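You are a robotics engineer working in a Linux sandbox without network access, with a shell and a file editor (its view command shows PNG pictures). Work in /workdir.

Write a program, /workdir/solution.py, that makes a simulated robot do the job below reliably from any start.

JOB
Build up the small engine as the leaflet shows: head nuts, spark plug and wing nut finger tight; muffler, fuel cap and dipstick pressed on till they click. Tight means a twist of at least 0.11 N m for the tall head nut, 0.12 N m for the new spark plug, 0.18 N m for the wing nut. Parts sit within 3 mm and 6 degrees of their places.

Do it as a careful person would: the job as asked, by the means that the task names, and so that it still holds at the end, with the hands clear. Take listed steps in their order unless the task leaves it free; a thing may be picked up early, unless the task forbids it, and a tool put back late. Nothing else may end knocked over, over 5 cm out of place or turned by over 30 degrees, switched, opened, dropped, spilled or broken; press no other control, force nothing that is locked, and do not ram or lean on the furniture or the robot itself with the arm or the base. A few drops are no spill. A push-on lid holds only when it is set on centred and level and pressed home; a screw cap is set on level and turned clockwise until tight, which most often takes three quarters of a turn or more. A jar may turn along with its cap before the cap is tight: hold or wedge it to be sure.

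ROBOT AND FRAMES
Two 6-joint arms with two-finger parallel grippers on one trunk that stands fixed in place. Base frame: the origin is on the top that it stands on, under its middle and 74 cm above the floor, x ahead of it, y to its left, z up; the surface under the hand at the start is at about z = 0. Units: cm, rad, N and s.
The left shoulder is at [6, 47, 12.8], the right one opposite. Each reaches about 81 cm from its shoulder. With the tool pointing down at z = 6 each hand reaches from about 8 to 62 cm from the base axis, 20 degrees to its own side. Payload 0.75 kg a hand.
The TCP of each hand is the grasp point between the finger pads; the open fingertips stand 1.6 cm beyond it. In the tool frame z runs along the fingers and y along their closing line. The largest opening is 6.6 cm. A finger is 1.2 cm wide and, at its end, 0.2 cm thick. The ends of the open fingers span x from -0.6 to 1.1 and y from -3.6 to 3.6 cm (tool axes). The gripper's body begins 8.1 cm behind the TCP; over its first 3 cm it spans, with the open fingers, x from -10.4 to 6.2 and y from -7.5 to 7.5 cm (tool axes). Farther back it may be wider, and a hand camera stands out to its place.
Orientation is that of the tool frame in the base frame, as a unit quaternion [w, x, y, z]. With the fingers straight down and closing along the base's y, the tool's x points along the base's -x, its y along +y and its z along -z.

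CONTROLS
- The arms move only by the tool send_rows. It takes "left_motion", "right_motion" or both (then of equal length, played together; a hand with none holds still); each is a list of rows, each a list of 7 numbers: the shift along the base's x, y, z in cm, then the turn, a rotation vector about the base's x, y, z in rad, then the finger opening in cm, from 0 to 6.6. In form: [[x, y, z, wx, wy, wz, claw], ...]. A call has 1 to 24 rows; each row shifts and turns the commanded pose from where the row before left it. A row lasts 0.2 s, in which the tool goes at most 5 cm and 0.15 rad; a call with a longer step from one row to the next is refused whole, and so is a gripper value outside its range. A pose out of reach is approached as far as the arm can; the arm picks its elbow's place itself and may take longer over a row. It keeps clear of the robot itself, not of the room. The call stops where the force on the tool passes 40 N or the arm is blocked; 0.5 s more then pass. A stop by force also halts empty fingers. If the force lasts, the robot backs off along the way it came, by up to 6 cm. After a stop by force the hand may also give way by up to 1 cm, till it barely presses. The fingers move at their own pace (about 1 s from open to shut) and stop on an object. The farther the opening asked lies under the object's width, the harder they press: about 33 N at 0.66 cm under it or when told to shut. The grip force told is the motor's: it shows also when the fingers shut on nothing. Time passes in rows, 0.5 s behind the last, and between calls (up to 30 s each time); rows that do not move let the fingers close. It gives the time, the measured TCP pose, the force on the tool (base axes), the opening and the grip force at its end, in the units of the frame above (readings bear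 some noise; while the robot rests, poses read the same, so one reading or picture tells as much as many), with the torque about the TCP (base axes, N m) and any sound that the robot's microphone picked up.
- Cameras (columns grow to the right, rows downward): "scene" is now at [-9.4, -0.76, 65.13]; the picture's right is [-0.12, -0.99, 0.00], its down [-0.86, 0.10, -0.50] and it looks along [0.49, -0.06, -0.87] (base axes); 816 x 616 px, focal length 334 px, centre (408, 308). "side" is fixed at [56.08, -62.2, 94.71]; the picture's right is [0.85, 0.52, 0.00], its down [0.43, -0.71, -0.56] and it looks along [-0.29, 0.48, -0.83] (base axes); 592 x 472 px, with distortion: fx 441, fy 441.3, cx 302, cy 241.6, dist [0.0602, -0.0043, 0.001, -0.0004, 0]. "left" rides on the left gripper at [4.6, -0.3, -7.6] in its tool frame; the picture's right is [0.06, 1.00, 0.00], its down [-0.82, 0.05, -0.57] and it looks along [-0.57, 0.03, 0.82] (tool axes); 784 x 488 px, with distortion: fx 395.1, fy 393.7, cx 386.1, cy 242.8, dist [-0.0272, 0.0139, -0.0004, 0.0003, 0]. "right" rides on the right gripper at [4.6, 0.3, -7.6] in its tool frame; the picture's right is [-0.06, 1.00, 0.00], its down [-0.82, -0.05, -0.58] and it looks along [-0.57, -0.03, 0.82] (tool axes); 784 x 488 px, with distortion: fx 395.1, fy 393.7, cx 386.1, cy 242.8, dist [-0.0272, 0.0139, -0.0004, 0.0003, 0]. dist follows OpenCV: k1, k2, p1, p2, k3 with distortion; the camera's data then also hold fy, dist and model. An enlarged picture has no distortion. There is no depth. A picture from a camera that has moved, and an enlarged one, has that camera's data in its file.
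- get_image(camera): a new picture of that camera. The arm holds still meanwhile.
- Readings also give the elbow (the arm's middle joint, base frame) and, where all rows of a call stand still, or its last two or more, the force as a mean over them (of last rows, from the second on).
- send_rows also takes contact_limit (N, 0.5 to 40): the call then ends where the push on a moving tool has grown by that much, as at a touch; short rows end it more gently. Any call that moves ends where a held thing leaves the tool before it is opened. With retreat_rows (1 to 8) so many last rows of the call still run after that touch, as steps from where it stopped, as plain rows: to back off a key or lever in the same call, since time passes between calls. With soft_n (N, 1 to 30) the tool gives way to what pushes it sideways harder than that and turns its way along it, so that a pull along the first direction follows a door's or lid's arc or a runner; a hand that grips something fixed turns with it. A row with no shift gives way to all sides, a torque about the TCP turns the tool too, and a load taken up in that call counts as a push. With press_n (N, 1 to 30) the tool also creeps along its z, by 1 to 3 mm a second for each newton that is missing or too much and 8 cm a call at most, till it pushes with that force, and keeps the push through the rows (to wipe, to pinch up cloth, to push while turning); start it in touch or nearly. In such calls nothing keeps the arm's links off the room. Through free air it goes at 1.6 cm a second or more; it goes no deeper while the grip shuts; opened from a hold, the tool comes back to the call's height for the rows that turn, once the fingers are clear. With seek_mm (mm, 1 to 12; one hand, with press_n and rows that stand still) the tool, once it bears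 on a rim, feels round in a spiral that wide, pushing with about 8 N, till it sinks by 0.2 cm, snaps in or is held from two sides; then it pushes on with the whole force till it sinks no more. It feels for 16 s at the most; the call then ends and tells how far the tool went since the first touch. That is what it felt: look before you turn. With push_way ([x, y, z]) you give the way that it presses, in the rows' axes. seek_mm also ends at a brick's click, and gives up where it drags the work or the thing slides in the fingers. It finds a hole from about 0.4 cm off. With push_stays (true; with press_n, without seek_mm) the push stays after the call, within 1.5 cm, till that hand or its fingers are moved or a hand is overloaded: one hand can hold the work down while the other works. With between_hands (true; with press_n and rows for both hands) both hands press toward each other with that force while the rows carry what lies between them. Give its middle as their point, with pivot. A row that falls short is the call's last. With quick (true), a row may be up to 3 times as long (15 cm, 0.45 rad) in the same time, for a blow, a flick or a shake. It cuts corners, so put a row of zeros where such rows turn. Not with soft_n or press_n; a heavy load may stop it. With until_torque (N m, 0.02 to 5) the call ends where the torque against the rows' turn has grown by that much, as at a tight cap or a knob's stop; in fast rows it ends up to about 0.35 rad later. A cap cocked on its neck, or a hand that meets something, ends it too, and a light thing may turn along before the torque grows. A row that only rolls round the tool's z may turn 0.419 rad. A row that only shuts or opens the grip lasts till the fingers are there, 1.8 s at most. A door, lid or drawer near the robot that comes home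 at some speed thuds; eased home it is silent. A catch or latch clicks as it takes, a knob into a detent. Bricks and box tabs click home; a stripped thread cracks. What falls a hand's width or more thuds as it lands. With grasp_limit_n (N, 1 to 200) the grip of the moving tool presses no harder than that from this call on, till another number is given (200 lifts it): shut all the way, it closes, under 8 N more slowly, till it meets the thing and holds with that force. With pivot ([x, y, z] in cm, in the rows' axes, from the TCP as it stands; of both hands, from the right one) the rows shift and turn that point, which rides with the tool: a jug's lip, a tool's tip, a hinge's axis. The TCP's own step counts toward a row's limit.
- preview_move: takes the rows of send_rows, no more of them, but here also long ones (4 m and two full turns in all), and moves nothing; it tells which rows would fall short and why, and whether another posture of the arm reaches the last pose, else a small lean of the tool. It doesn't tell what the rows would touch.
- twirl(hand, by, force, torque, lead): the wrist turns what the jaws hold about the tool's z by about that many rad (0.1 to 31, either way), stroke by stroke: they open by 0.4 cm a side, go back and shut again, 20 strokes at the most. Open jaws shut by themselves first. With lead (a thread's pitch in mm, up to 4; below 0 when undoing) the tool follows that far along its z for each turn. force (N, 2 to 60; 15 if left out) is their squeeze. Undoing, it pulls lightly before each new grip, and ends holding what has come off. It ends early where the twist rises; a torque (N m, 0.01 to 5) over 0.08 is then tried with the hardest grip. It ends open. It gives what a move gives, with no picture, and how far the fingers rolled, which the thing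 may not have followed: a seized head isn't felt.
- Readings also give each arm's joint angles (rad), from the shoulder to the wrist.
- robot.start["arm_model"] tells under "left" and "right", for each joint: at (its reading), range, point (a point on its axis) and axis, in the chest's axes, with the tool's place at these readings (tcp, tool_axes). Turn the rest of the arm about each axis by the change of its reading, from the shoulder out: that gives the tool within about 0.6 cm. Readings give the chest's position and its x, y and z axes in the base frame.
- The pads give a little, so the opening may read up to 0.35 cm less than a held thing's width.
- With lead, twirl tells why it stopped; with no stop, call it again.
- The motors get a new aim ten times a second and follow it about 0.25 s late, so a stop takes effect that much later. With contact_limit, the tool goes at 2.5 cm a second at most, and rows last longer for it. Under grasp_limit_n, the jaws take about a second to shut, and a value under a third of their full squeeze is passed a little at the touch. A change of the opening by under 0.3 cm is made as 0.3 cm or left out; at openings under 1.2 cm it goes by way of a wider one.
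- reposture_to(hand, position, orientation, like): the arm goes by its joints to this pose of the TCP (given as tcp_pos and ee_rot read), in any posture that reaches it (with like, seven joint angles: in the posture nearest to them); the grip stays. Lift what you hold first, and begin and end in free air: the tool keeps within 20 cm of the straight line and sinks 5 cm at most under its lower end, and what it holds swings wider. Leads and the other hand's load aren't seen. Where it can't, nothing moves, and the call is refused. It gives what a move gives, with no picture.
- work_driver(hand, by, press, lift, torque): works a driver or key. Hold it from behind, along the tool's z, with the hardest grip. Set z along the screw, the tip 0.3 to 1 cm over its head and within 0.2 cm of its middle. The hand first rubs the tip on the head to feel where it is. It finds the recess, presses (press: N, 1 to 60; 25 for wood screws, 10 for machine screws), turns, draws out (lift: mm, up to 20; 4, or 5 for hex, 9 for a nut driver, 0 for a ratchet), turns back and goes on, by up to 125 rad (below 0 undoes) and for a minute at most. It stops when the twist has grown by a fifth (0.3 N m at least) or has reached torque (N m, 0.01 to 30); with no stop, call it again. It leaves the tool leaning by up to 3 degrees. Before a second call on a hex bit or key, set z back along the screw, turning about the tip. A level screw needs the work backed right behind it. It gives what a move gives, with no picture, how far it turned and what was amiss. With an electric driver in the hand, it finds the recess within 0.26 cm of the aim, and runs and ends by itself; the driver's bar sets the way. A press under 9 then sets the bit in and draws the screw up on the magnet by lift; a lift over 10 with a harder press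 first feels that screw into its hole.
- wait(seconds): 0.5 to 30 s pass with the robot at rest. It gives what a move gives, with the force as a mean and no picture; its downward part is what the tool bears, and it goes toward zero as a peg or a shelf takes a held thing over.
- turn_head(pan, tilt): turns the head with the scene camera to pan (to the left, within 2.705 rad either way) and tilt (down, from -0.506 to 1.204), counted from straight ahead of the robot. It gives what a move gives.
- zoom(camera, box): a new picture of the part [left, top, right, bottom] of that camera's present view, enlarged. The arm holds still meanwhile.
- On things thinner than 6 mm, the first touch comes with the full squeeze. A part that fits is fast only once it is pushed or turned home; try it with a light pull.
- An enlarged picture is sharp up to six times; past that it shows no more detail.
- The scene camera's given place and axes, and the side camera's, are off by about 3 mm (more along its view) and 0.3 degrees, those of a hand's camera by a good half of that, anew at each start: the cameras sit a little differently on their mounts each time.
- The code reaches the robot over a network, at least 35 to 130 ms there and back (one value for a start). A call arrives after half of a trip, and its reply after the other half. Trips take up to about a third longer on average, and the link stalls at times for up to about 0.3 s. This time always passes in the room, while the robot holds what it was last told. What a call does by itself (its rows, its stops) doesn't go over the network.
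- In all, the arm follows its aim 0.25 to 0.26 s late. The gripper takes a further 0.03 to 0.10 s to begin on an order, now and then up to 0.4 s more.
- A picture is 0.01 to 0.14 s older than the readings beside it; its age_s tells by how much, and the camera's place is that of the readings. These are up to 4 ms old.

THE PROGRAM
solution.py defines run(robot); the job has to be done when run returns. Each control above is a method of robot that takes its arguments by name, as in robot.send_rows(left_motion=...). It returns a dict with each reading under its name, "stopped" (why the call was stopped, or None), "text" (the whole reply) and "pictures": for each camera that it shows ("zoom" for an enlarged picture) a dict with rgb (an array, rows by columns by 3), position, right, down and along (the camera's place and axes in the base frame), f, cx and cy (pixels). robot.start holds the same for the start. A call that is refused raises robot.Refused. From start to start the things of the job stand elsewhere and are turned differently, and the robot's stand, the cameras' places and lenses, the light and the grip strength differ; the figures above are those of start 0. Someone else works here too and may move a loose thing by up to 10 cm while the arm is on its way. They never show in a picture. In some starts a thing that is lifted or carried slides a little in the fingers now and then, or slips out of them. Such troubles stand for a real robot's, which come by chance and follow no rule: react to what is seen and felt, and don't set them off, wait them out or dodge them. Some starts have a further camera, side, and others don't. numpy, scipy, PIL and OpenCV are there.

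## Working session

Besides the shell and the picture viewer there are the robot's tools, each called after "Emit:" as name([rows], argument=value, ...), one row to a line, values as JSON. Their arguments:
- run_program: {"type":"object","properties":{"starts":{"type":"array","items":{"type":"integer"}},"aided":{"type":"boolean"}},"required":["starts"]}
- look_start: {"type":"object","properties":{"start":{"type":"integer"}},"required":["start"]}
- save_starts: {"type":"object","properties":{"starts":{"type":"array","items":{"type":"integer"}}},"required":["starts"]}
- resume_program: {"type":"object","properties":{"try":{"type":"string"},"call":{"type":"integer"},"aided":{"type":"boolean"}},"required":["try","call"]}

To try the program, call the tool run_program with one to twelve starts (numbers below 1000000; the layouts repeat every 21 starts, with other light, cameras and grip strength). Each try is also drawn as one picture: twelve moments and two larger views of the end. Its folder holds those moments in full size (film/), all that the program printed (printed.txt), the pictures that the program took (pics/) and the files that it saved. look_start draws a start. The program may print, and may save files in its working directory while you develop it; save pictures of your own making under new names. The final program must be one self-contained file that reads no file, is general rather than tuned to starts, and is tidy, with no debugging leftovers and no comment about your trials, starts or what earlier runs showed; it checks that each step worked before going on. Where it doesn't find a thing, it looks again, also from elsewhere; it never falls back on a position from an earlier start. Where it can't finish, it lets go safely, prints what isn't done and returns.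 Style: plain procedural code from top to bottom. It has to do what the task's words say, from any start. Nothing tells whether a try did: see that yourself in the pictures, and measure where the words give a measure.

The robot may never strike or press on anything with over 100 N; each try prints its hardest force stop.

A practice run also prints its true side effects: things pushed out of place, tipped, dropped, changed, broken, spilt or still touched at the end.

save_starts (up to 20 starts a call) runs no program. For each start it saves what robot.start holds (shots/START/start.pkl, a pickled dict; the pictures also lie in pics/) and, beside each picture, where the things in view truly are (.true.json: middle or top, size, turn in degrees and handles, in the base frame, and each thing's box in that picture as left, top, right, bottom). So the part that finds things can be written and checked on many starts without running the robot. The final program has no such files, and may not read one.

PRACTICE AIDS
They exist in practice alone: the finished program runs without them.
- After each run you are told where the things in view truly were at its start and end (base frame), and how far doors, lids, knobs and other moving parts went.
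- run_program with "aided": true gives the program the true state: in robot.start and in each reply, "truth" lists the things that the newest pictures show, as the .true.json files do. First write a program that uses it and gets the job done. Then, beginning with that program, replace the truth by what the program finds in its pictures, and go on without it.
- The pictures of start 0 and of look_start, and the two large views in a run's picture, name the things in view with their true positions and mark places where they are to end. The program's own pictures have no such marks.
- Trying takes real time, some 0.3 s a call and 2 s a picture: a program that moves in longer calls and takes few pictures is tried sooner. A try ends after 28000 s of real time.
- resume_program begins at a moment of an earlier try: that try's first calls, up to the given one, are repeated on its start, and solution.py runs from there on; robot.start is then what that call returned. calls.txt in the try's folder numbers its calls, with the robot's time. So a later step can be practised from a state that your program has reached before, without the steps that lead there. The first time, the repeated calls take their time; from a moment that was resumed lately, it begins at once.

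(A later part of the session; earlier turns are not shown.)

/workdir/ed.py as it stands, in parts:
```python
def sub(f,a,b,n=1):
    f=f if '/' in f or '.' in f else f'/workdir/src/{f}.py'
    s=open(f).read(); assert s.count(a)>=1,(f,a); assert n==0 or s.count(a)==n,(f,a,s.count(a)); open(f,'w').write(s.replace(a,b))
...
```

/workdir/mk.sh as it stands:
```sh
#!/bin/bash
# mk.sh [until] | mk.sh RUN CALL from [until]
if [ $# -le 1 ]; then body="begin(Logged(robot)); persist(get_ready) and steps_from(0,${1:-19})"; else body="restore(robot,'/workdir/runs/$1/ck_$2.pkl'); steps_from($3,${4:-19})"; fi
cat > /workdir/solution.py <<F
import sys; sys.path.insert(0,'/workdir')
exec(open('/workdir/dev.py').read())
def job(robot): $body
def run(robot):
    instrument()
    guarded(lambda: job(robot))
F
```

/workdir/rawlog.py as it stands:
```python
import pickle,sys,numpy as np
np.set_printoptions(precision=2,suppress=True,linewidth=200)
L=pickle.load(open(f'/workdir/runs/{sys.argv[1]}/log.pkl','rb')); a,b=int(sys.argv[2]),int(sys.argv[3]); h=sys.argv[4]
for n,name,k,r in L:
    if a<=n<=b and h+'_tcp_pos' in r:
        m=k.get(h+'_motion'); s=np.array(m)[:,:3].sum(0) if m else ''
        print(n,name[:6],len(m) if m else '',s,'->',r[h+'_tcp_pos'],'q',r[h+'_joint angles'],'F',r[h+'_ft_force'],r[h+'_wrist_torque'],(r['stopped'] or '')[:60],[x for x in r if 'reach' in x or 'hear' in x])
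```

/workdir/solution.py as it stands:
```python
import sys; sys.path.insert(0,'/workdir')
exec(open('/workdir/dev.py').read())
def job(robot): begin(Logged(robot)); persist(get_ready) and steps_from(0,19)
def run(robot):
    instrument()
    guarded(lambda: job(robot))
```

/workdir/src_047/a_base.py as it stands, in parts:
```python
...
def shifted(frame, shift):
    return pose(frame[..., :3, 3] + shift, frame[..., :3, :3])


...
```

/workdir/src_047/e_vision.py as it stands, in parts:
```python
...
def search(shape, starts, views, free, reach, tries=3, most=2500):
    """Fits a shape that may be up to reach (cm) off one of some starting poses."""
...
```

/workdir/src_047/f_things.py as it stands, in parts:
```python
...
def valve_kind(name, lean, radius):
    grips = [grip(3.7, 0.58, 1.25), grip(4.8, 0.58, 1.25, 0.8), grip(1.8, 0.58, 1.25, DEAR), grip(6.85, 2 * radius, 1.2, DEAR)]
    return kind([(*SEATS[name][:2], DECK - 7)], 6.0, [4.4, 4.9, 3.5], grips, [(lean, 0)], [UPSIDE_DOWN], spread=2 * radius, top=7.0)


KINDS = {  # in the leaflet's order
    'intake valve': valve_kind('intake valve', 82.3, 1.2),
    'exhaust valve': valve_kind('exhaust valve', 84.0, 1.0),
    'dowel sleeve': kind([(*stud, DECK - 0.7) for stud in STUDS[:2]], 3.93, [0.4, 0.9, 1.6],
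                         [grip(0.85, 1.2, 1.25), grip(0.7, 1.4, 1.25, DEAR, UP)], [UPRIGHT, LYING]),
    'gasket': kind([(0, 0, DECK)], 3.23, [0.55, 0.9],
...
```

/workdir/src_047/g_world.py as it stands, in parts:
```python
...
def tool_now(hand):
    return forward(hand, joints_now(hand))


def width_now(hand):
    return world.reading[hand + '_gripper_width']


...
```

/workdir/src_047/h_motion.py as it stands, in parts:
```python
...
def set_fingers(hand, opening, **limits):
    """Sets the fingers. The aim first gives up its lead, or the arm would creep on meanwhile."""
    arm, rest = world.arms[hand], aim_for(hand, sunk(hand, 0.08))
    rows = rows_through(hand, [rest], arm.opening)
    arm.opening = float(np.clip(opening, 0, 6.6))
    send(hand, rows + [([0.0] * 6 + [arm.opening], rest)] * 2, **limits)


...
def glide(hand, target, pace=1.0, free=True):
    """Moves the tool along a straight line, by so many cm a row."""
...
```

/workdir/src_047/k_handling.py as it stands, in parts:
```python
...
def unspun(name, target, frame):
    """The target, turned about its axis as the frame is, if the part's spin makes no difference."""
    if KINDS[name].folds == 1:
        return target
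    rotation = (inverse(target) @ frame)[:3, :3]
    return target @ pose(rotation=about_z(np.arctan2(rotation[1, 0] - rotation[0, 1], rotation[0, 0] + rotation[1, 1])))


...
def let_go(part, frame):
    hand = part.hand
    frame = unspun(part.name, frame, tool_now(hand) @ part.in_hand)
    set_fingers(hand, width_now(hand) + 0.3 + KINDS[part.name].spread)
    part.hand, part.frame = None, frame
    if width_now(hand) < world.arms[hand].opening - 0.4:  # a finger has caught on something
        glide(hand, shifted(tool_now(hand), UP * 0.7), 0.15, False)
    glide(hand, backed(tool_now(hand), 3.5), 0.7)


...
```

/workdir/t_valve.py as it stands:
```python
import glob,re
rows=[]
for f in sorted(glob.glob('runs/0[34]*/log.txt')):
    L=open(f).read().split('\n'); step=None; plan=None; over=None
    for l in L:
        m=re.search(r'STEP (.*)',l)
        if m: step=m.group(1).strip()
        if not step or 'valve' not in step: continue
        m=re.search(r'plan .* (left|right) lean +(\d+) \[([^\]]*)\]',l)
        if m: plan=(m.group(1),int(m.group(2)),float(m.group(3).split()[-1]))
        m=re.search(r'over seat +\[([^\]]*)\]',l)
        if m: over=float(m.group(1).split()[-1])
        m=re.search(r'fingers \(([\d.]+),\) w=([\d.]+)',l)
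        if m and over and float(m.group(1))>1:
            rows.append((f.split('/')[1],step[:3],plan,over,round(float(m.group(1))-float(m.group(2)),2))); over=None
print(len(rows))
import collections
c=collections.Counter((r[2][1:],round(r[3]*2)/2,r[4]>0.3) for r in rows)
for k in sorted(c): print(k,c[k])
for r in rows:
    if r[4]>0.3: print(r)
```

```bash
cd /workdir && cat >> t_valve.py <<'E'
print()
res=collections.defaultdict(list)
for f in sorted(glob.glob('runs/0[34]*/log.txt')):
    over=None; step=None
    for l in open(f):
        m=re.search(r'STEP (.*)',l)
        if m: step=m.group(1).strip(); over=None
        if not step or 'valve' not in step: continue
        m=re.search(r'over seat +\[([^\]]*)\]',l)
        if m: over=float(m.group(1).split()[-1])
        m=re.search(r'seated \w+ valve (\S+)',l)
        if m and over: res[round(over*2)/2].append(m.group(1)); over=None
for k in sorted(res): print(k,' '.join(res[k]))
E
python3 t_valve.py | tail -4
```

```text
4.0 -0.08 -0.08 -0.05 -0.07 -0.05 -0.07 -0.06 -0.03
4.5 0.05 -0.06 0.1 0.09 -0.05 2.25 0.09 -0.09 0.05 -0.05 0.1 -0.04 None -0.06 0.1 None 0.02 None -0.07 0.1 0.06 -0.08 0.1 0.1 0.05 0.03 0.13 -0.06 0.09 -0.04 0.06 0.11 0.1 0.03 0.06 0.12 -0.06 0.06 0.03 -0.07 0.08 0.11 -0.06 0.1 0.08 0.11 0.11 0.01 0.11 -0.07 0.06 0.01 0.11 -0.07 0.07 -0.04 0.04 -0.05 0.1 0.09 -0.04 2.26 0.06
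5.0 -0.04 -0.07 0.11 0.05 0.12 0.05 0.06 0.09 -0.07 0.1 -0.06 -0.05 0.1 0.08 0.05 -0.04 0.1 -0.06 -0.07 -0.04 0.07 -0.07 -0.07 0.07
```

```bash
cd /workdir && python3 rawlog.py 048_start114 174 184 right | cut -c1-200; python3 rawlog.py 039_start18 1 2 right | head -3 | cut -c1-100; for r in 034_start4 037_start13 039_start18 040_start1; do grep -n "fingers (\(2\.7\|3\.1\)[0-9]*,) w=\(1\|2\.[0-2]\)" -A4 runs/$r/log.txt | cut -c1-170 | head -6; done
```

```text
174 send_r 4 [-0.    0.01 -0.94] -> [33.07, -0.74, 18.62] q [1.171, 0.271, 0.0, 1.487, -0.464, 0.883, 0.915] F [-0.1, 1.5, 4.0] [-0.19, 0.13, -0.03]  []
175 send_r 4 [ 0.21 -0.12 -0.9 ] -> [33.11, -0.76, 17.65] q [1.171, 0.281, 0.0, 1.504, -0.476, 0.864, 0.941] F [1.0, -0.2, 3.6] [-0.14, 0.13, -0.05]  []
176 send_r 3 [0.03 0.05 0.78] -> [33.09, -0.69, 17.68] q [1.173, 0.281, 0.0, 1.504, -0.483, 0.862, 0.949] F [1.2, -2.8, -0.6] [0.26, 0.06, 0.2]  []
177 send_r 5 [-0.05  0.1   1.77] -> [33.11, -0.69, 17.7] q [1.169, 0.284, 0.0, 1.496, -0.468, 0.871, 0.939] F [0.4, -5.1, -16.3] [0.43, -0.25, 0.11]  []
178 send_r 6 [-2.15 -1.31  1.33] -> [33.11, -0.69, 17.7] q [1.169, 0.284, 0.0, 1.496, -0.468, 0.871, 0.942] F [-2.7, -3.2, -0.4] [0.13, -0.13, 0.06] stopped in row 5 (right hand): the force on the too
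179 repost   -> [33.11, -0.69, 17.7] q [1.169, 0.284, 0.0, 1.496, -0.466, 0.871, 0.942] F [-2.0, -2.8, -3.2] [0.11, -0.24, -0.08]  []
183 send_r 12 [-16.8  -26.09  14.18] -> [32.84, -0.59, 17.84] q [1.169, 0.278, 0.0, 1.501, -0.445, 0.86, 0.908] F [-1.6, -2.9, -0.5] [0.11, 0.01, 0.12] stopped in row 3 (right hand): the force on the 
184 repost   -> [32.82, -0.67, 17.78] q [1.168, 0.278, 0.0, 1.501, -0.445, 0.866, 0.909] F [-0.6, -1.4, -0.9] [0.11, -0.08, 0.04]  []
1 repost   -> [28.73, -20.7, 31.42] q [0.857, 0.016, 0.0, 1.262, 0.0, 1.883, 0.853] F [1.1, 1.6, 0.9
2 repost   -> [28.72, -20.72, 31.42] q [0.857, 0.016, 0.0, 1.262, 0.0, 1.885, 0.853] F [-1.9, -2.2, 
74:[139|196s]   fingers (2.74,) w=1.55 g=0.1 F=[-0.2, -0.2, 2.2] M=[0.0, 0.04, 0.05]
75-[140|196s]    ! send_rows stopped=stopped in row 4 (right hand): the force on the tool passed its limit at 40 N (the readings are from after the
76-[142|198s]   engine right score 0.65 n 291 off [-0.   -0.01 -0.02] [-0.1  0.2 -0. ] left [-0.   -0.01 -0.02]
77-[143|198s]   engine side left score 0.68 n 649 off [-0.05 -0.06  0.04] [ 0.1 -0.1  0. ]
78-[144|198s]   engine side scene score 0.69 n 532 off [-0.01  0.    0.01] [ 0.  -0.1  0. ]
86:[150|233s]   fingers (2.76,) w=1.62 g=0.1 F=[-1.3, -2.9, 1.9] M=[0.28, 0.13, 0.15]
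87-[153|237s]   engine right score 0.66 n 506 off [-0.02 -0.02  0.06] [-0.1  0.3 -0. ] left [-0.02 -0.01  0.05]
88-[154|237s]   engine side left score 0.67 n 725 off [0.   0.03 0.  ] [ 0.1 -0.1  0. ]
89-[155|237s]   engine side scene score 0.71 n 404 off [-0.02  0.01  0.01] [-0.  0.  0.]
90-[155|237s]   seated exhaust valve 0.09 score 0.58 n 135 at [-0.01  0.01  0.14] tilt 0.4
85:[150|269s]   fingers (2.76,) w=1.63 g=0.1 F=[1.9, 4.1, 0.8] M=[-0.07, 0.1, -0.11]
86-[153|272s]   engine right score 0.68 n 487 off [-0.04 -0.   -0.04] [-0.1 -0.  -0. ] left [-0.03 -0.   -0.03]
87-[154|272s]   engine side left score 0.66 n 759 off [0.06 0.07 0.  ] [ 0.1 -0.1 -0. ]
88-[155|272s]   engine side scene score 0.72 n 566 off [-0.01  0.    0.01] [-0. -0.  0.]
89-[155|272s]   seated exhaust valve 0.1 score 0.60 n 129 at [-0.01  0.02  0.07] tilt 0.7
79:[200|292s]   fingers (3.12,) w=2.16 g=0.0 F=[8.9, 9.3, 3.4] M=[-0.2, 0.19, 0.18]
80-[202|293s]    ! send_rows stopped=stopped in row 5 (right hand): the force on the tool passed its limit at 40 N (the readings are from after the
81-[204|295s]   engine right score 0.70 n 270 off [-0.    0.02 -0.01] [ 0.  0. -0.] left [-0.    0.02 -0.01]
82-[205|295s]   engine side left score 0.66 n 682 off [ 0.01  0.02 -0.  ] [-0. -0. -0.]
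83-[206|295s]   engine side scene score 0.70 n 960 off [-0.   -0.    0.01] [0. 0. 0.]
```

```bash
cd /workdir && python3 - <<'E'
from ed import *
sub('src/f_things.py',"6.0, [4.4, 4.9, 3.5], grips","6.0, [4.9, 3.9], grips")
sub('src/k_handling.py','''    hand = part.hand
    frame = unspun(part.name, frame, tool_now(hand) @ part.in_hand)
    set_fingers(hand, width_now(hand) + 0.3 + KINDS[part.name].spread)
    part.hand, part.frame = None, frame
    if width_now(hand) < world.arms[hand].opening - 0.4:  # a finger has caught on something
        glide(hand, shifted(tool_now(hand), UP * 0.7), 0.15, False)
''','''    hand, opening = part.hand, min(width_now(part.hand) + 0.3 + KINDS[part.name].spread, 6.6)
    frame = unspun(part.name, frame, tool_now(hand) @ part.in_hand)
    set_fingers(hand, opening)
    part.hand, part.frame = None, frame
    if width_now(hand) < opening - 0.4:  # the fingers have wedged in a recess
        set_fingers(hand, width_now(hand) - 0.05)
        glide(hand, shifted(tool_now(hand), UP * 0.7), 0.15, False)
        set_fingers(hand, opening)
''')
E
cat ed.py; ./mk.sh 2
```

```text
def sub(f,a,b,n=1):
    f=f if '/' in f or '.' in f else f'/workdir/src/{f}.py'
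    s=open(f).read(); assert s.count(a)>=1,(f,a); assert n==0 or s.count(a)==n,(f,a,s.count(a)); open(f,'w').write(s.replace(a,b))
def cut(f,a,b,new):
    """replaces from a up to (not including) b"""
    f=f if '/' in f or '.' in f else f'/workdir/src/{f}.py'
    s=open(f).read(); assert s.count(a)==1,(f,a,s.count(a)); i=s.index(a); j=len(s) if b is None else s.index(b,i+1); open(f,'w').write(s[:i]+new+s[j:])
```

Emit:
run_program(starts=[4,13,18,1,114,9])

```text
start 4: the program ran to its end; ended at 285 s after 231 calls; force stops 0; side effects: none; picture: runs/049_start4/film.png
truly, at the start (base frame, cm): intake valve middle [20.2, 2.6, 0.7], turned -116.0 degrees; exhaust valve middle [30.1, -23.7, 0.7], turned -9.0 degrees; dowel sleeve middle [52.4, 10.3, 0.7], turned 146.0 degrees; dowel sleeve middle [49.1, 18.8, 0.7], turned -106.0 degrees; copper head gasket middle [36.3, 32.3, 1.3], turned -71.0 degrees; cylinder head middle [44.8, 51.6, 1.5], turned -86.0 degrees; air cleaner pan middle [35.1, -40.4, 0.7], turned -125.0 degrees; pleated element middle [20.8, -26.3, 1.8], turned 33.0 degrees; air cleaner lid middle [19.5, -16.0, 0.6], turned 137.0 degrees; tank strainer middle [14.9, 34.8, 1.6], turned 54.0 degrees; tall head nut middle [46.6, 6.6, 0.9], turned 46.0 degrees; tall head nut middle [10.8, -17.1, 0.9], turned 73.0 degrees; tall head nut middle [13.7, -4.7, 0.9], turned -88.0 degrees; tall head nut middle [47.3, -2.0, 0.9], turned -111.0 degrees; new spark plug middle [46.2, -24.1, 6.4], turned -80.0 degrees; wing nut middle [28.2, -16.0, 0.8], turned -71.0 degrees
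truly, at the end (base frame, cm): intake valve middle [30.4, 4.9, 12.5], turned -50.0 degrees; exhaust valve middle [33.6, 4.9, 12.5], turned 172.0 degrees; dowel sleeve middle [52.4, 10.3, 0.7], turned 146.0 degrees; dowel sleeve middle [49.1, 18.8, 0.7], turned -106.0 degrees; copper head gasket middle [36.3, 32.3, 1.3], turned -71.0 degrees; cylinder head middle [44.8, 51.6, 1.5], turned -86.0 degrees; air cleaner pan middle [35.1, -40.4, 0.7], turned -125.0 degrees; pleated element middle [20.8, -26.3, 1.8], turned 33.0 degrees; air cleaner lid middle [19.5, -16.0, 0.6], turned 137.0 degrees; tank strainer middle [14.9, 34.8, 1.6], turned 54.0 degrees; tall head nut middle [46.6, 6.6, 0.9], turned 46.0 degrees; tall head nut middle [10.8, -17.1, 0.9], turned 73.0 degrees; tall head nut middle [13.7, -4.7, 0.9], turned -88.0 degrees; tall head nut middle [47.3, -2.0, 0.9], turned -111.0 degrees; new spark plug middle [46.2, -24.1, 6.4], turned -80.0 degrees; wing nut middle [28.2, -16.0, 0.8], turned -71.0 degrees

start 13: the program ran to its end; ended at 263 s after 177 calls; force stops 0; side effects: none; picture: runs/049_start13/film.png
truly, at the start (base frame, cm): intake valve middle [29.5, -38.0, 0.7], turned -165.0 degrees; exhaust valve middle [40.8, -20.6, 0.6], turned -166.0 degrees; dowel sleeve middle [40.4, 30.3, 0.7], turned -18.0 degrees; dowel sleeve middle [21.5, 23.2, 0.7], turned -163.0 degrees; copper head gasket middle [52.9, 28.7, 1.3], turned -102.0 degrees; cylinder head middle [31.9, 26.2, 1.5], turned -172.0 degrees; air cleaner pan middle [48.0, 10.3, 0.7], turned 113.0 degrees; pleated element middle [9.9, -7.1, 1.8], turned 104.0 degrees; air cleaner lid middle [38.6, -44.5, 0.6], turned -42.0 degrees; tank strainer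 middle [10.0, 26.2, 1.6], turned 76.0 degrees; tall head nut middle [32.9, -14.4, 0.9], turned -150.0 degrees; tall head nut middle [18.7, -5.1, 0.9], turned -127.0 degrees; tall head nut middle [22.1, -43.1, 0.9], turned 116.0 degrees; tall head nut middle [24.2, -27.7, 0.9], turned -27.0 degrees; new spark plug middle [45.8, -21.4, 6.4], turned -93.0 degrees; wing nut middle [30.6, -22.2, 0.8], turned 131.0 degrees
truly, at the end (base frame, cm): intake valve middle [30.4, -0.1, 12.5], turned -168.0 degrees; exhaust valve middle [33.6, -0.1, 12.5], turned 73.0 degrees; dowel sleeve middle [40.4, 30.3, 0.7], turned -18.0 degrees; dowel sleeve middle [21.5, 23.2, 0.7], turned -163.0 degrees; copper head gasket middle [52.9, 28.7, 1.3], turned -102.0 degrees; cylinder head middle [31.9, 26.2, 1.5], turned -172.0 degrees; air cleaner pan middle [48.0, 10.3, 0.7], turned 113.0 degrees; pleated element middle [9.9, -7.1, 1.8], turned 104.0 degrees; air cleaner lid middle [38.6, -44.5, 0.6], turned -42.0 degrees; tank strainer middle [10.0, 26.2, 1.6], turned 76.0 degrees; tall head nut middle [32.9, -14.4, 0.9], turned -150.0 degrees; tall head nut middle [18.7, -5.1, 0.9], turned -127.0 degrees; tall head nut middle [22.1, -43.1, 0.9], turned 116.0 degrees; tall head nut middle [24.2, -27.7, 0.9], turned -27.0 degrees; new spark plug middle [45.8, -21.4, 6.4], turned -93.0 degrees; wing nut middle [30.6, -22.2, 0.8], turned 131.0 degrees

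start 18: the program ran to its end; ended at 257 s after 148 calls; force stops 0; side effects: none; picture: runs/049_start18/film.png
truly, at the start (base frame, cm): intake valve middle [38.4, -45.1, 0.7], turned 172.0 degrees; exhaust valve middle [26.7, -15.4, 0.7], turned -20.0 degrees; dowel sleeve middle [52.7, 36.3, 0.7], turned 9.0 degrees; dowel sleeve middle [6.7, 31.7, 0.7], turned -83.0 degrees; copper head gasket middle [48.9, 26.5, 1.3], turned -120.0 degrees; cylinder head middle [12.0, 14.2, 1.5], turned -65.0 degrees; air cleaner pan middle [17.3, 0.7, 0.7], turned -64.0 degrees; pleated element middle [10.3, -19.8, 1.8], turned -86.0 degrees; air cleaner lid middle [26.4, -36.7, 0.6], turned 104.0 degrees; tank strainer middle [13.0, 31.1, 1.6], turned 111.0 degrees; tall head nut middle [32.2, -43.6, 0.9], turned -180.0 degrees; tall head nut middle [33.0, -22.9, 0.9], turned 65.0 degrees; tall head nut middle [13.2, -10.0, 0.9], turned 31.0 degrees; tall head nut middle [18.5, -6.6, 0.9], turned 7.0 degrees; new spark plug middle [43.5, -30.5, 6.4], turned -85.0 degrees; wing nut middle [5.5, -35.0, 0.8], turned 141.0 degrees
truly, at the end (base frame, cm): intake valve middle [30.4, -0.1, 12.5], turned -87.0 degrees; exhaust valve middle [33.6, -0.1, 12.5], turned 95.0 degrees; dowel sleeve middle [52.7, 36.3, 0.7], turned 9.0 degrees; dowel sleeve middle [6.7, 31.7, 0.7], turned -83.0 degrees; copper head gasket middle [48.9, 26.5, 1.3], turned -120.0 degrees; cylinder head middle [12.0, 14.2, 1.5], turned -65.0 degrees; air cleaner pan middle [17.3, 0.7, 0.7], turned -64.0 degrees; pleated element middle [10.3, -19.8, 1.8], turned -86.0 degrees; air cleaner lid middle [26.4, -36.7, 0.6], turned 104.0 degrees; tank strainer middle [13.0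, 31.1, 1.6], turned 111.0 degrees; tall head nut middle [32.2, -43.6, 0.9], turned -180.0 degrees; tall head nut middle [33.0, -22.9, 0.9], turned 65.0 degrees; tall head nut middle [13.2, -10.0, 0.9], turned 31.0 degrees; tall head nut middle [18.5, -6.6, 0.9], turned 7.0 degrees; new spark plug middle [43.5, -30.5, 6.4], turned -85.0 degrees; wing nut middle [5.5, -35.0, 0.8], turned 141.0 degrees

start 1: the program ran to its end; ended at 251 s after 183 calls; force stops 0; side effects: none; picture: runs/049_start1/film.png
truly, at the start (base frame, cm): intake valve middle [19.2, -38.2, 0.7], turned -129.0 degrees; exhaust valve middle [28.4, -54.8, 0.7], turned 166.0 degrees; dowel sleeve middle [9.7, 29.3, 0.7], turned -74.0 degrees; dowel sleeve middle [42.9, 16.7, 0.7], turned -139.0 degrees; copper head gasket middle [43.7, 28.9, 1.3], turned -90.0 degrees; cylinder head middle [31.1, 23.4, 1.5], turned -99.0 degrees; air cleaner pan middle [23.5, -20.5, 0.7], turned 24.0 degrees; pleated element middle [16.7, -6.8, 1.8], turned 128.0 degrees; air cleaner lid middle [35.3, -34.8, 0.6], turned 149.0 degrees; tank strainer middle [49.3, 16.9, 1.6], turned 59.0 degrees; tall head nut middle [47.9, -6.5, 0.9], turned 156.0 degrees; tall head nut middle [26.8, -30.6, 0.9], turned -171.0 degrees; tall head nut middle [15.7, -25.9, 0.9], turned 135.0 degrees; new spark plug middle [46.0, -33.7, 6.4], turned -87.0 degrees; wing nut middle [36.4, -27.0, 0.8], turned 129.0 degrees; muffler middle [54.9, 25.7, 2.1], turned -158.0 degrees
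truly, at the end (base frame, cm): intake valve middle [30.4, -5.1, 12.5], turned -133.0 degrees; exhaust valve middle [33.6, -5.1, 12.5], turned 90.0 degrees; dowel sleeve middle [9.7, 29.3, 0.7], turned -74.0 degrees; dowel sleeve middle [42.9, 16.7, 0.7], turned -139.0 degrees; copper head gasket middle [43.7, 28.9, 1.3], turned -90.0 degrees; cylinder head middle [31.1, 23.4, 1.5], turned -99.0 degrees; air cleaner pan middle [23.5, -20.5, 0.7], turned 24.0 degrees; pleated element middle [16.7, -6.8, 1.8], turned 128.0 degrees; air cleaner lid middle [35.3, -34.8, 0.6], turned 149.0 degrees; tank strainer middle [49.3, 16.9, 1.6], turned 59.0 degrees; tall head nut middle [47.9, -6.5, 0.9], turned 156.0 degrees; tall head nut middle [42.1, -5.2, 0.9], turned -154.0 degrees; tall head nut middle [26.8, -30.6, 0.9], turned -171.0 degrees; tall head nut middle [15.7, -25.9, 0.9], turned 135.0 degrees; new spark plug middle [46.0, -33.7, 6.4], turned -87.0 degrees; wing nut middle [36.4, -27.0, 0.8], turned 129.0 degrees

start 114: the program ran to its end; ended at 365 s after 203 calls; force stops 0; side effects: none; picture: runs/049_start114/film.png
truly, at the start (base frame, cm): intake valve middle [20.5, 2.5, 0.7], turned 168.0 degrees; exhaust valve middle [43.6, -38.4, 0.7], turned -153.0 degrees; dowel sleeve middle [26.1, 43.2, 0.7], turned 97.0 degrees; dowel sleeve middle [29.8, 51.4, 0.7], turned 131.0 degrees; copper head gasket middle [53.1, 19.5, 1.3], turned -66.0 degrees; cylinder head middle [11.5, 16.0, 1.5], turned -108.0 degrees; air cleaner pan middle [30.1, -15.3, 0.7], turned -118.0 degrees; pleated element middle [6.5, -17.6, 1.8], turned -23.0 degrees; air cleaner lid middle [31.8, -32.3, 0.6], turned 116.0 degrees; tank strainer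 middle [31.0, 24.3, 1.6], turned -111.0 degrees; tall head nut middle [22.2, -0.3, 0.9], turned -103.0 degrees; tall head nut middle [34.2, -22.9, 0.9], turned 84.0 degrees; tall head nut middle [8.6, -10.2, 0.9], turned -71.0 degrees; tall head nut middle [13.6, -28.4, 0.9], turned 3.0 degrees; new spark plug middle [44.1, -23.2, 6.4], turned -80.0 degrees; wing nut middle [21.4, -31.5, 0.8], turned -148.0 degrees
truly, at the end (base frame, cm): intake valve middle [30.4, -0.1, 12.5], turned 26.0 degrees; exhaust valve middle [33.6, -0.1, 12.5], turned 84.0 degrees; dowel sleeve middle [26.1, 43.2, 0.7], turned 97.0 degrees; dowel sleeve middle [29.8, 51.4, 0.7], turned 131.0 degrees; copper head gasket middle [53.1, 19.5, 1.3], turned -66.0 degrees; cylinder head middle [11.5, 16.0, 1.5], turned -108.0 degrees; air cleaner pan middle [30.1, -15.3, 0.7], turned -118.0 degrees; pleated element middle [6.5, -17.6, 1.8], turned -23.0 degrees; air cleaner lid middle [31.8, -32.3, 0.6], turned 116.0 degrees; tank strainer middle [31.0, 24.3, 1.6], turned -111.0 degrees; tall head nut middle [22.2, -0.3, 0.9], turned -103.0 degrees; tall head nut middle [34.2, -22.9, 0.9], turned 84.0 degrees; tall head nut middle [8.6, -10.2, 0.9], turned -71.0 degrees; tall head nut middle [13.6, -28.4, 0.9], turned 3.0 degrees; new spark plug middle [44.1, -23.2, 6.4], turned -80.0 degrees; wing nut middle [21.4, -31.5, 0.8], turned -148.0 degrees
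trouble: the intake valve is not in the hand
trouble: the intake valve is not where it was

start 9: the program ran to its end; ended at 320 s after 185 calls; force stops 0; side effects: none; picture: runs/049_start9/film.png
truly, at the start (base frame, cm): intake valve middle [20.5, 2.5, 0.7], turned 168.0 degrees; exhaust valve middle [43.6, -38.4, 0.7], turned -153.0 degrees; dowel sleeve middle [26.1, 43.2, 0.7], turned 97.0 degrees; dowel sleeve middle [29.9, 51.4, 0.7], turned 131.0 degrees; copper head gasket middle [53.1, 19.4, 1.3], turned -66.0 degrees; cylinder head middle [11.5, 15.9, 1.5], turned -108.0 degrees; air cleaner pan middle [30.1, -15.4, 0.7], turned -118.0 degrees; pleated element middle [6.5, -17.7, 1.8], turned -23.0 degrees; air cleaner lid middle [31.8, -32.3, 0.6], turned 116.0 degrees; tank strainer middle [31.0, 24.3, 1.6], turned -111.0 degrees; tall head nut middle [22.2, -0.3, 0.9], turned -103.0 degrees; tall head nut middle [34.2, -22.9, 0.9], turned 84.0 degrees; tall head nut middle [8.6, -10.2, 0.9], turned -71.0 degrees; tall head nut middle [13.6, -28.4, 0.9], turned 3.0 degrees; new spark plug middle [44.0, -23.3, 6.4], turned -80.0 degrees; wing nut middle [21.4, -31.5, 0.8], turned -148.0 degrees
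truly, at the end (base frame, cm): intake valve middle [30.4, -0.1, 12.5], turned -27.0 degrees; exhaust valve middle [33.6, -0.1, 12.5], turned 82.0 degrees; dowel sleeve middle [26.1, 43.2, 0.7], turned 97.0 degrees; dowel sleeve middle [29.9, 51.4, 0.7], turned 131.0 degrees; copper head gasket middle [53.1, 19.4, 1.3], turned -66.0 degrees; cylinder head middle [11.5, 15.9, 1.5], turned -108.0 degrees; air cleaner pan middle [30.1, -15.4, 0.7], turned -118.0 degrees; pleated element middle [6.5, -17.7, 1.8], turned -23.0 degrees; air cleaner lid middle [31.8, -32.3, 0.6], turned 116.0 degrees; tank strainer middle [31.0, 24.3, 1.6], turned -111.0 degrees; tall head nut middle [22.2, -0.3, 0.9], turned -103.0 degrees; tall head nut middle [34.2, -22.9, 0.9], turned 84.0 degrees; tall head nut middle [8.6, -10.2, 0.9], turned -71.0 degrees; tall head nut middle [13.6, -28.4, 0.9], turned 3.0 degrees; new spark plug middle [44.0, -23.3, 6.4], turned -80.0 degrees; wing nut middle [21.4, -31.5, 0.8], turned -148.0 degrees
```

```bash
cd /workdir && ./odd 049; grep -h "over seat\|fingers (\(2\.7\|3\.1\)\|seated" runs/049_start*/log.txt | grep -v "over seat.* 5\.[2-9]" | cut -c1-90 | awk '!s[$0]++' | head -60; ./lg 049_start114 55 130 | head -40
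```

```text
== start1 done 2 snaps 0
== start114 done 2 snaps 0
[72|154s] TROUBLE the intake valve is not in the hand ['bring:275', 'take:193', '<lambda>:48', 'sight_held:97']
[84|187s] TROUBLE the intake valve is not where it was ['bring:279', 'take:165', 'doubt:24']
== start13 done 2 snaps 0
== start18 done 2 snaps 0
== start4 done 2 snaps 0
== start9 done 2 snaps 0
[95|151s]   fingers (3.16,) w=3.16 g=0.1 F=[2.2, -0.3, -0.2] M=[0.01, 0.18, 0.05]
[130|191s]   over seat [ 0.01 -0.01  4.71] w=0.44 g=33.2 F=[0.8, -1.2, 2.6] M=[-0.11, 0.09
[131|193s]   fingers (3.1399999999999997,) w=3.16 g=0.0 F=[-6.1, -5.3, -3.2] M=[0.0, -0.09
[135|195s]   seated intake valve 0.07 score 0.62 n 204 at [-0.06  0.03  0.04] tilt 0.5
[176|239s]   over seat [0.04 0.05 4.67] w=0.44 g=32.8 F=[0.6, 2.2, 3.9] M=[-0.1, 0.05, -0.
[177|241s]   fingers (2.74,) w=2.74 g=0.1 F=[2.6, 6.1, 2.5] M=[-0.09, 0.07, 0.04]
[181|242s]   seated exhaust valve 0.09 score 0.54 n 118 at [-0.03 -0.    0.09] tilt 0.4
[78|176s]   fingers (3.1399999999999997,) w=3.15 g=0.0 F=[-0.1, 0.0, -0.9] M=[-0.08, -0.08
[134|266s]   over seat [-0.02  0.    5.14] w=0.44 g=33.2 F=[-0.2, 2.0, 2.8] M=[-0.06, 0.04
[135|266s]   over seat [-0.06  0.01  4.8 ] w=0.44 g=33.0 F=[2.1, -1.2, 4.3] M=[0.19, 0.02,
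[136|268s]   fingers (3.1399999999999997,) w=3.15 g=0.0 F=[3.6, -5.0, -0.5] M=[0.02, 0.08,
[140|270s]   seated intake valve -0.05 score 0.70 n 180 at [-0.03 -0.11 -0.06] tilt 1.9
[162|312s]   fingers (2.74,) w=2.75 g=0.1 F=[-0.5, 1.1, -1.0] M=[0.05, 0.0, -0.04]
[196|353s]   over seat [-0.03  0.04  4.7 ] w=0.42 g=33.2 F=[-0.1, 1.5, 4.0] M=[-0.12, 0.15
[197|355s]   fingers (2.7199999999999998,) w=2.74 g=0.0 F=[-2.3, -9.8, -4.1] M=[0.15, 0.1,
[201|357s]   seated exhaust valve 0.11 score 0.57 n 136 at [0.01 0.03 0.13] tilt 0.7
[108|166s]   over seat [-0.02  0.02  4.99] w=0.45 g=25.8 F=[3.5, 1.5, 4.4] M=[-0.18, 0.23,
[109|166s]   over seat [-0.03 -0.    4.93] w=0.45 g=26.2 F=[1.4, 0.0, 4.9] M=[-0.12, 0.16,
[110|168s]   fingers (3.15,) w=3.15 g=0.2 F=[-2.5, -3.0, -2.7] M=[0.1, -0.09, -0.04]
[114|169s]   seated intake valve -0.04 score 0.68 n 174 at [-0.07 -0.02 -0.14] tilt 1.3
[136|213s]   fingers (2.76,) w=2.76 g=0.1 F=[-2.7, 0.0, 1.1] M=[-0.05, 0.07, -0.07]
[169|250s]   over seat [-0.03  0.03  5.11] w=0.46 g=26.3 F=[0.3, 1.9, 3.9] M=[-0.18, 0.07,
[170|250s]   over seat [-0.03 -0.03  4.72] w=0.46 g=26.5 F=[0.9, 0.8, 3.4] M=[-0.03, 0.03,
[171|252s]   fingers (2.76,) w=2.76 g=0.0 F=[1.4, 6.1, 2.6] M=[-0.12, 0.12, -0.08]
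[175|254s]   seated exhaust valve 0.12 score 0.54 n 133 at [-0.09 -0.01  0.19] tilt 0.4
[79|158s]   fingers (3.16,) w=3.14 g=0.0 F=[-6.0, 0.2, -0.9] M=[0.01, -0.09, 0.0]
[107|198s]   fingers (3.16,) w=3.14 g=0.0 F=[-8.0, -9.4, -4.2] M=[0.13, -0.1, -0.04]
[111|200s]   seated intake valve 0.04 score 0.61 n 215 at [-0.07 -0.03  0.04] tilt 0.1
[140|244s]   over seat [0.03 0.05 5.14] w=0.46 g=33.1 F=[0.3, 2.2, 3.4] M=[-0.14, 0.13, 0.
[141|245s]   over seat [ 0.05 -0.05  4.84] w=0.46 g=32.8 F=[3.0, 9.3, 3.2] M=[-0.1, 0.12, 
[142|247s]   fingers (2.76,) w=2.75 g=0.0 F=[1.4, 6.0, 2.3] M=[-0.14, 0.13, -0.05]
[146|248s]   seated exhaust valve 0.12 score 0.56 n 135 at [0.04 0.02 0.13] tilt 1.1
[182|224s]   over seat [0.01 0.05 5.19] w=0.44 g=32.9 F=[0.2, -0.9, 2.3] M=[0.18, 0.0, 0.0
[183|225s]   over seat [-0.04  0.05  4.61] w=0.44 g=33.6 F=[-3.5, 2.4, 1.0] M=[0.06, -0.12
[184|226s]   fingers (3.1399999999999997,) w=3.15 g=0.1 F=[2.4, -1.9, -0.2] M=[0.1, -0.04,
[188|228s]   seated intake valve 0.03 score 0.68 n 177 at [-0.09 -0.1   0.07] tilt 0.3
[224|273s]   over seat [-0.02 -0.06  4.72] w=0.44 g=33.0 F=[4.1, 12.9, 3.3] M=[-0.15, 0.13
[225|274s]   fingers (2.74,) w=2.75 g=0.0 F=[5.4, 13.6, 3.6] M=[-0.14, -0.05, -0.02]
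[229|276s]   seated exhaust valve 0.12 score 0.57 n 135 at [-0.03 -0.02  0.14] tilt 0.7
[80|171s]   fingers (3.1399999999999997,) w=3.16 g=0.0 F=[3.3, -3.0, -0.9] M=[0.13, 0.1, 0
[118|219s]   over seat [-0.07  0.02  4.8 ] w=0.44 g=33.1 F=[-0.2, -1.7, -6.3] M=[-0.21, -0
[119|221s]   fingers (3.1399999999999997,) w=3.16 g=0.1 F=[5.6, -6.1, 0.9] M=[0.0, 0.07, -
[123|222s]   seated intake valve 0.01 score 0.66 n 192 at [-0.08 -0.15 -0.01] tilt 0.9
[144|265s]   fingers (2.74,) w=2.75 g=0.1 F=[-0.4, 0.5, 0.9] M=[0.04, 0.13, -0.02]
[178|307s]   over seat [-0.02 -0.06  5.03] w=0.44 g=32.9 F=[4.5, 15.8, 1.5] M=[-0.17, -0.0
[179|309s]   fingers (2.74,) w=2.75 g=0.0 F=[-0.3, 1.0, -1.4] M=[0.14, 0.11, -0.01]
[183|311s]   seated exhaust valve 0.12 score 0.53 n 137 at [0.05 0.02 0.13] tilt 1.2
[55|70s] plan intake valve at [19.6 -0.9 0.3] 3.69 left lean 109 [0. 0. 3.7] [-1.5 0.8 1.2 0.5 1.5 0.5] [-0.6 0.6 1.4 0.2 1.5 1.1]
[58|142s] part intake valve 0.74 n 137 off [-0.06 -0.16 -0.02] [0.1 -0. -0.1]
[63|146s] part intake valve 0.75 n 252 off [-0.07 -0.16 0.01] [0.1 -0. -0.1]
[67|149s] part intake valve 0.73 n 372 off [-0.08 -0.15 0.05] [-0.2 0.1 -0.2]
[70|153s] fingers (0,) w=0.44 g=33.6 F=[1.0, -8.1, -0.5] M=[0.15, 0.14, -0.03]
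[72|154s] held intake valve 0.15 (0.15/0.24) n 78 off [-0.03 0. -0.01] [-0.2 0.3 0.8] w=0.44
[72|154s] TROUBLE the intake valve is not in the hand ['bring:275', 'take:193', '<lambda>:48', 'sight_held:97']
[78|176s] fingers (3.1399999999999997,) w=3.15 g=0.0 F=[-0.1, 0.0, -0.9] M=[-0.08, -0.08, 0.0]
[80|182s] STEP intake valve
[80|182s] plan intake valve at [43.9 26.7 0.3] 1.70 left lean 45 [0. 0. 3.7] [-0.1 0.3 2.1 -1. 0.7 -1.2] [-0.8 0.6 1.1 -0.8 1.5 1.6]
[82|187s] part intake valve False 0.21 n 136 off [-0.13 0.28 -0.11] [-2.9 1.1 -13.6]
[84|187s] blob left [43. 29.] 102 None
[84|187s] found with left missing ['intake valve']
[84|187s] TROUBLE the intake valve is not where it was ['bring:279', 'take:165', 'doubt:24']
[85|193s] STEP intake valve
[104|193s] found with scene missing []
[104|193s] survey: dipstick[45 -28] spark plug[44 -23] head[11 16] muffler[31 32] strainer[31 24] element[6 -18] gasket[53 19] pan[30 -15] fuel cap[40
[104|193s] == checkpoint survey
[104|193s] plan intake valve at [42.8 26.7 0.3] 1.59 left lean 45 [0. 0. 3.7] [-0.1 0.4 1.9 -0.8 1. -1.] [-0.8 0.6 1.1 -0.8 1.5 1.6]
[106|236s] part intake valve 0.56 n 154 off [-0.2 0.08 -0.16] [0.9 -0.1 0.1]
[109|238s] part intake valve 0.59 n 279 off [-0.18 0.12 -0.08] [1.5 -0.2 0.2]
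[112|240s] part intake valve 0.56 n 411 off [-0.18 0.09 -0.14] [1.2 -0.2 0.1]
[120|248s] fingers (0,) w=0.44 g=33.0 F=[-1.4, -0.7, -0.2] M=[0.04, -0.04, 0.17]
[122|249s] held intake valve 0.74 (0.74/0.75) n 53 off [-0. 0.04 -0.01] [-0. 0.3 0.] w=0.44
[122|249s] revise 0.07 0.00
[128|261s] held intake valve 0.64 (0.64/0.64) n 298 off [0.07 -0.05 0.05] [0.4 0.3 -0.4] w=0.44
```

```bash
cd /workdir && rm -rf src_049 && cp -r src src_049 && ./mk.sh
```

```text
(no output)
```

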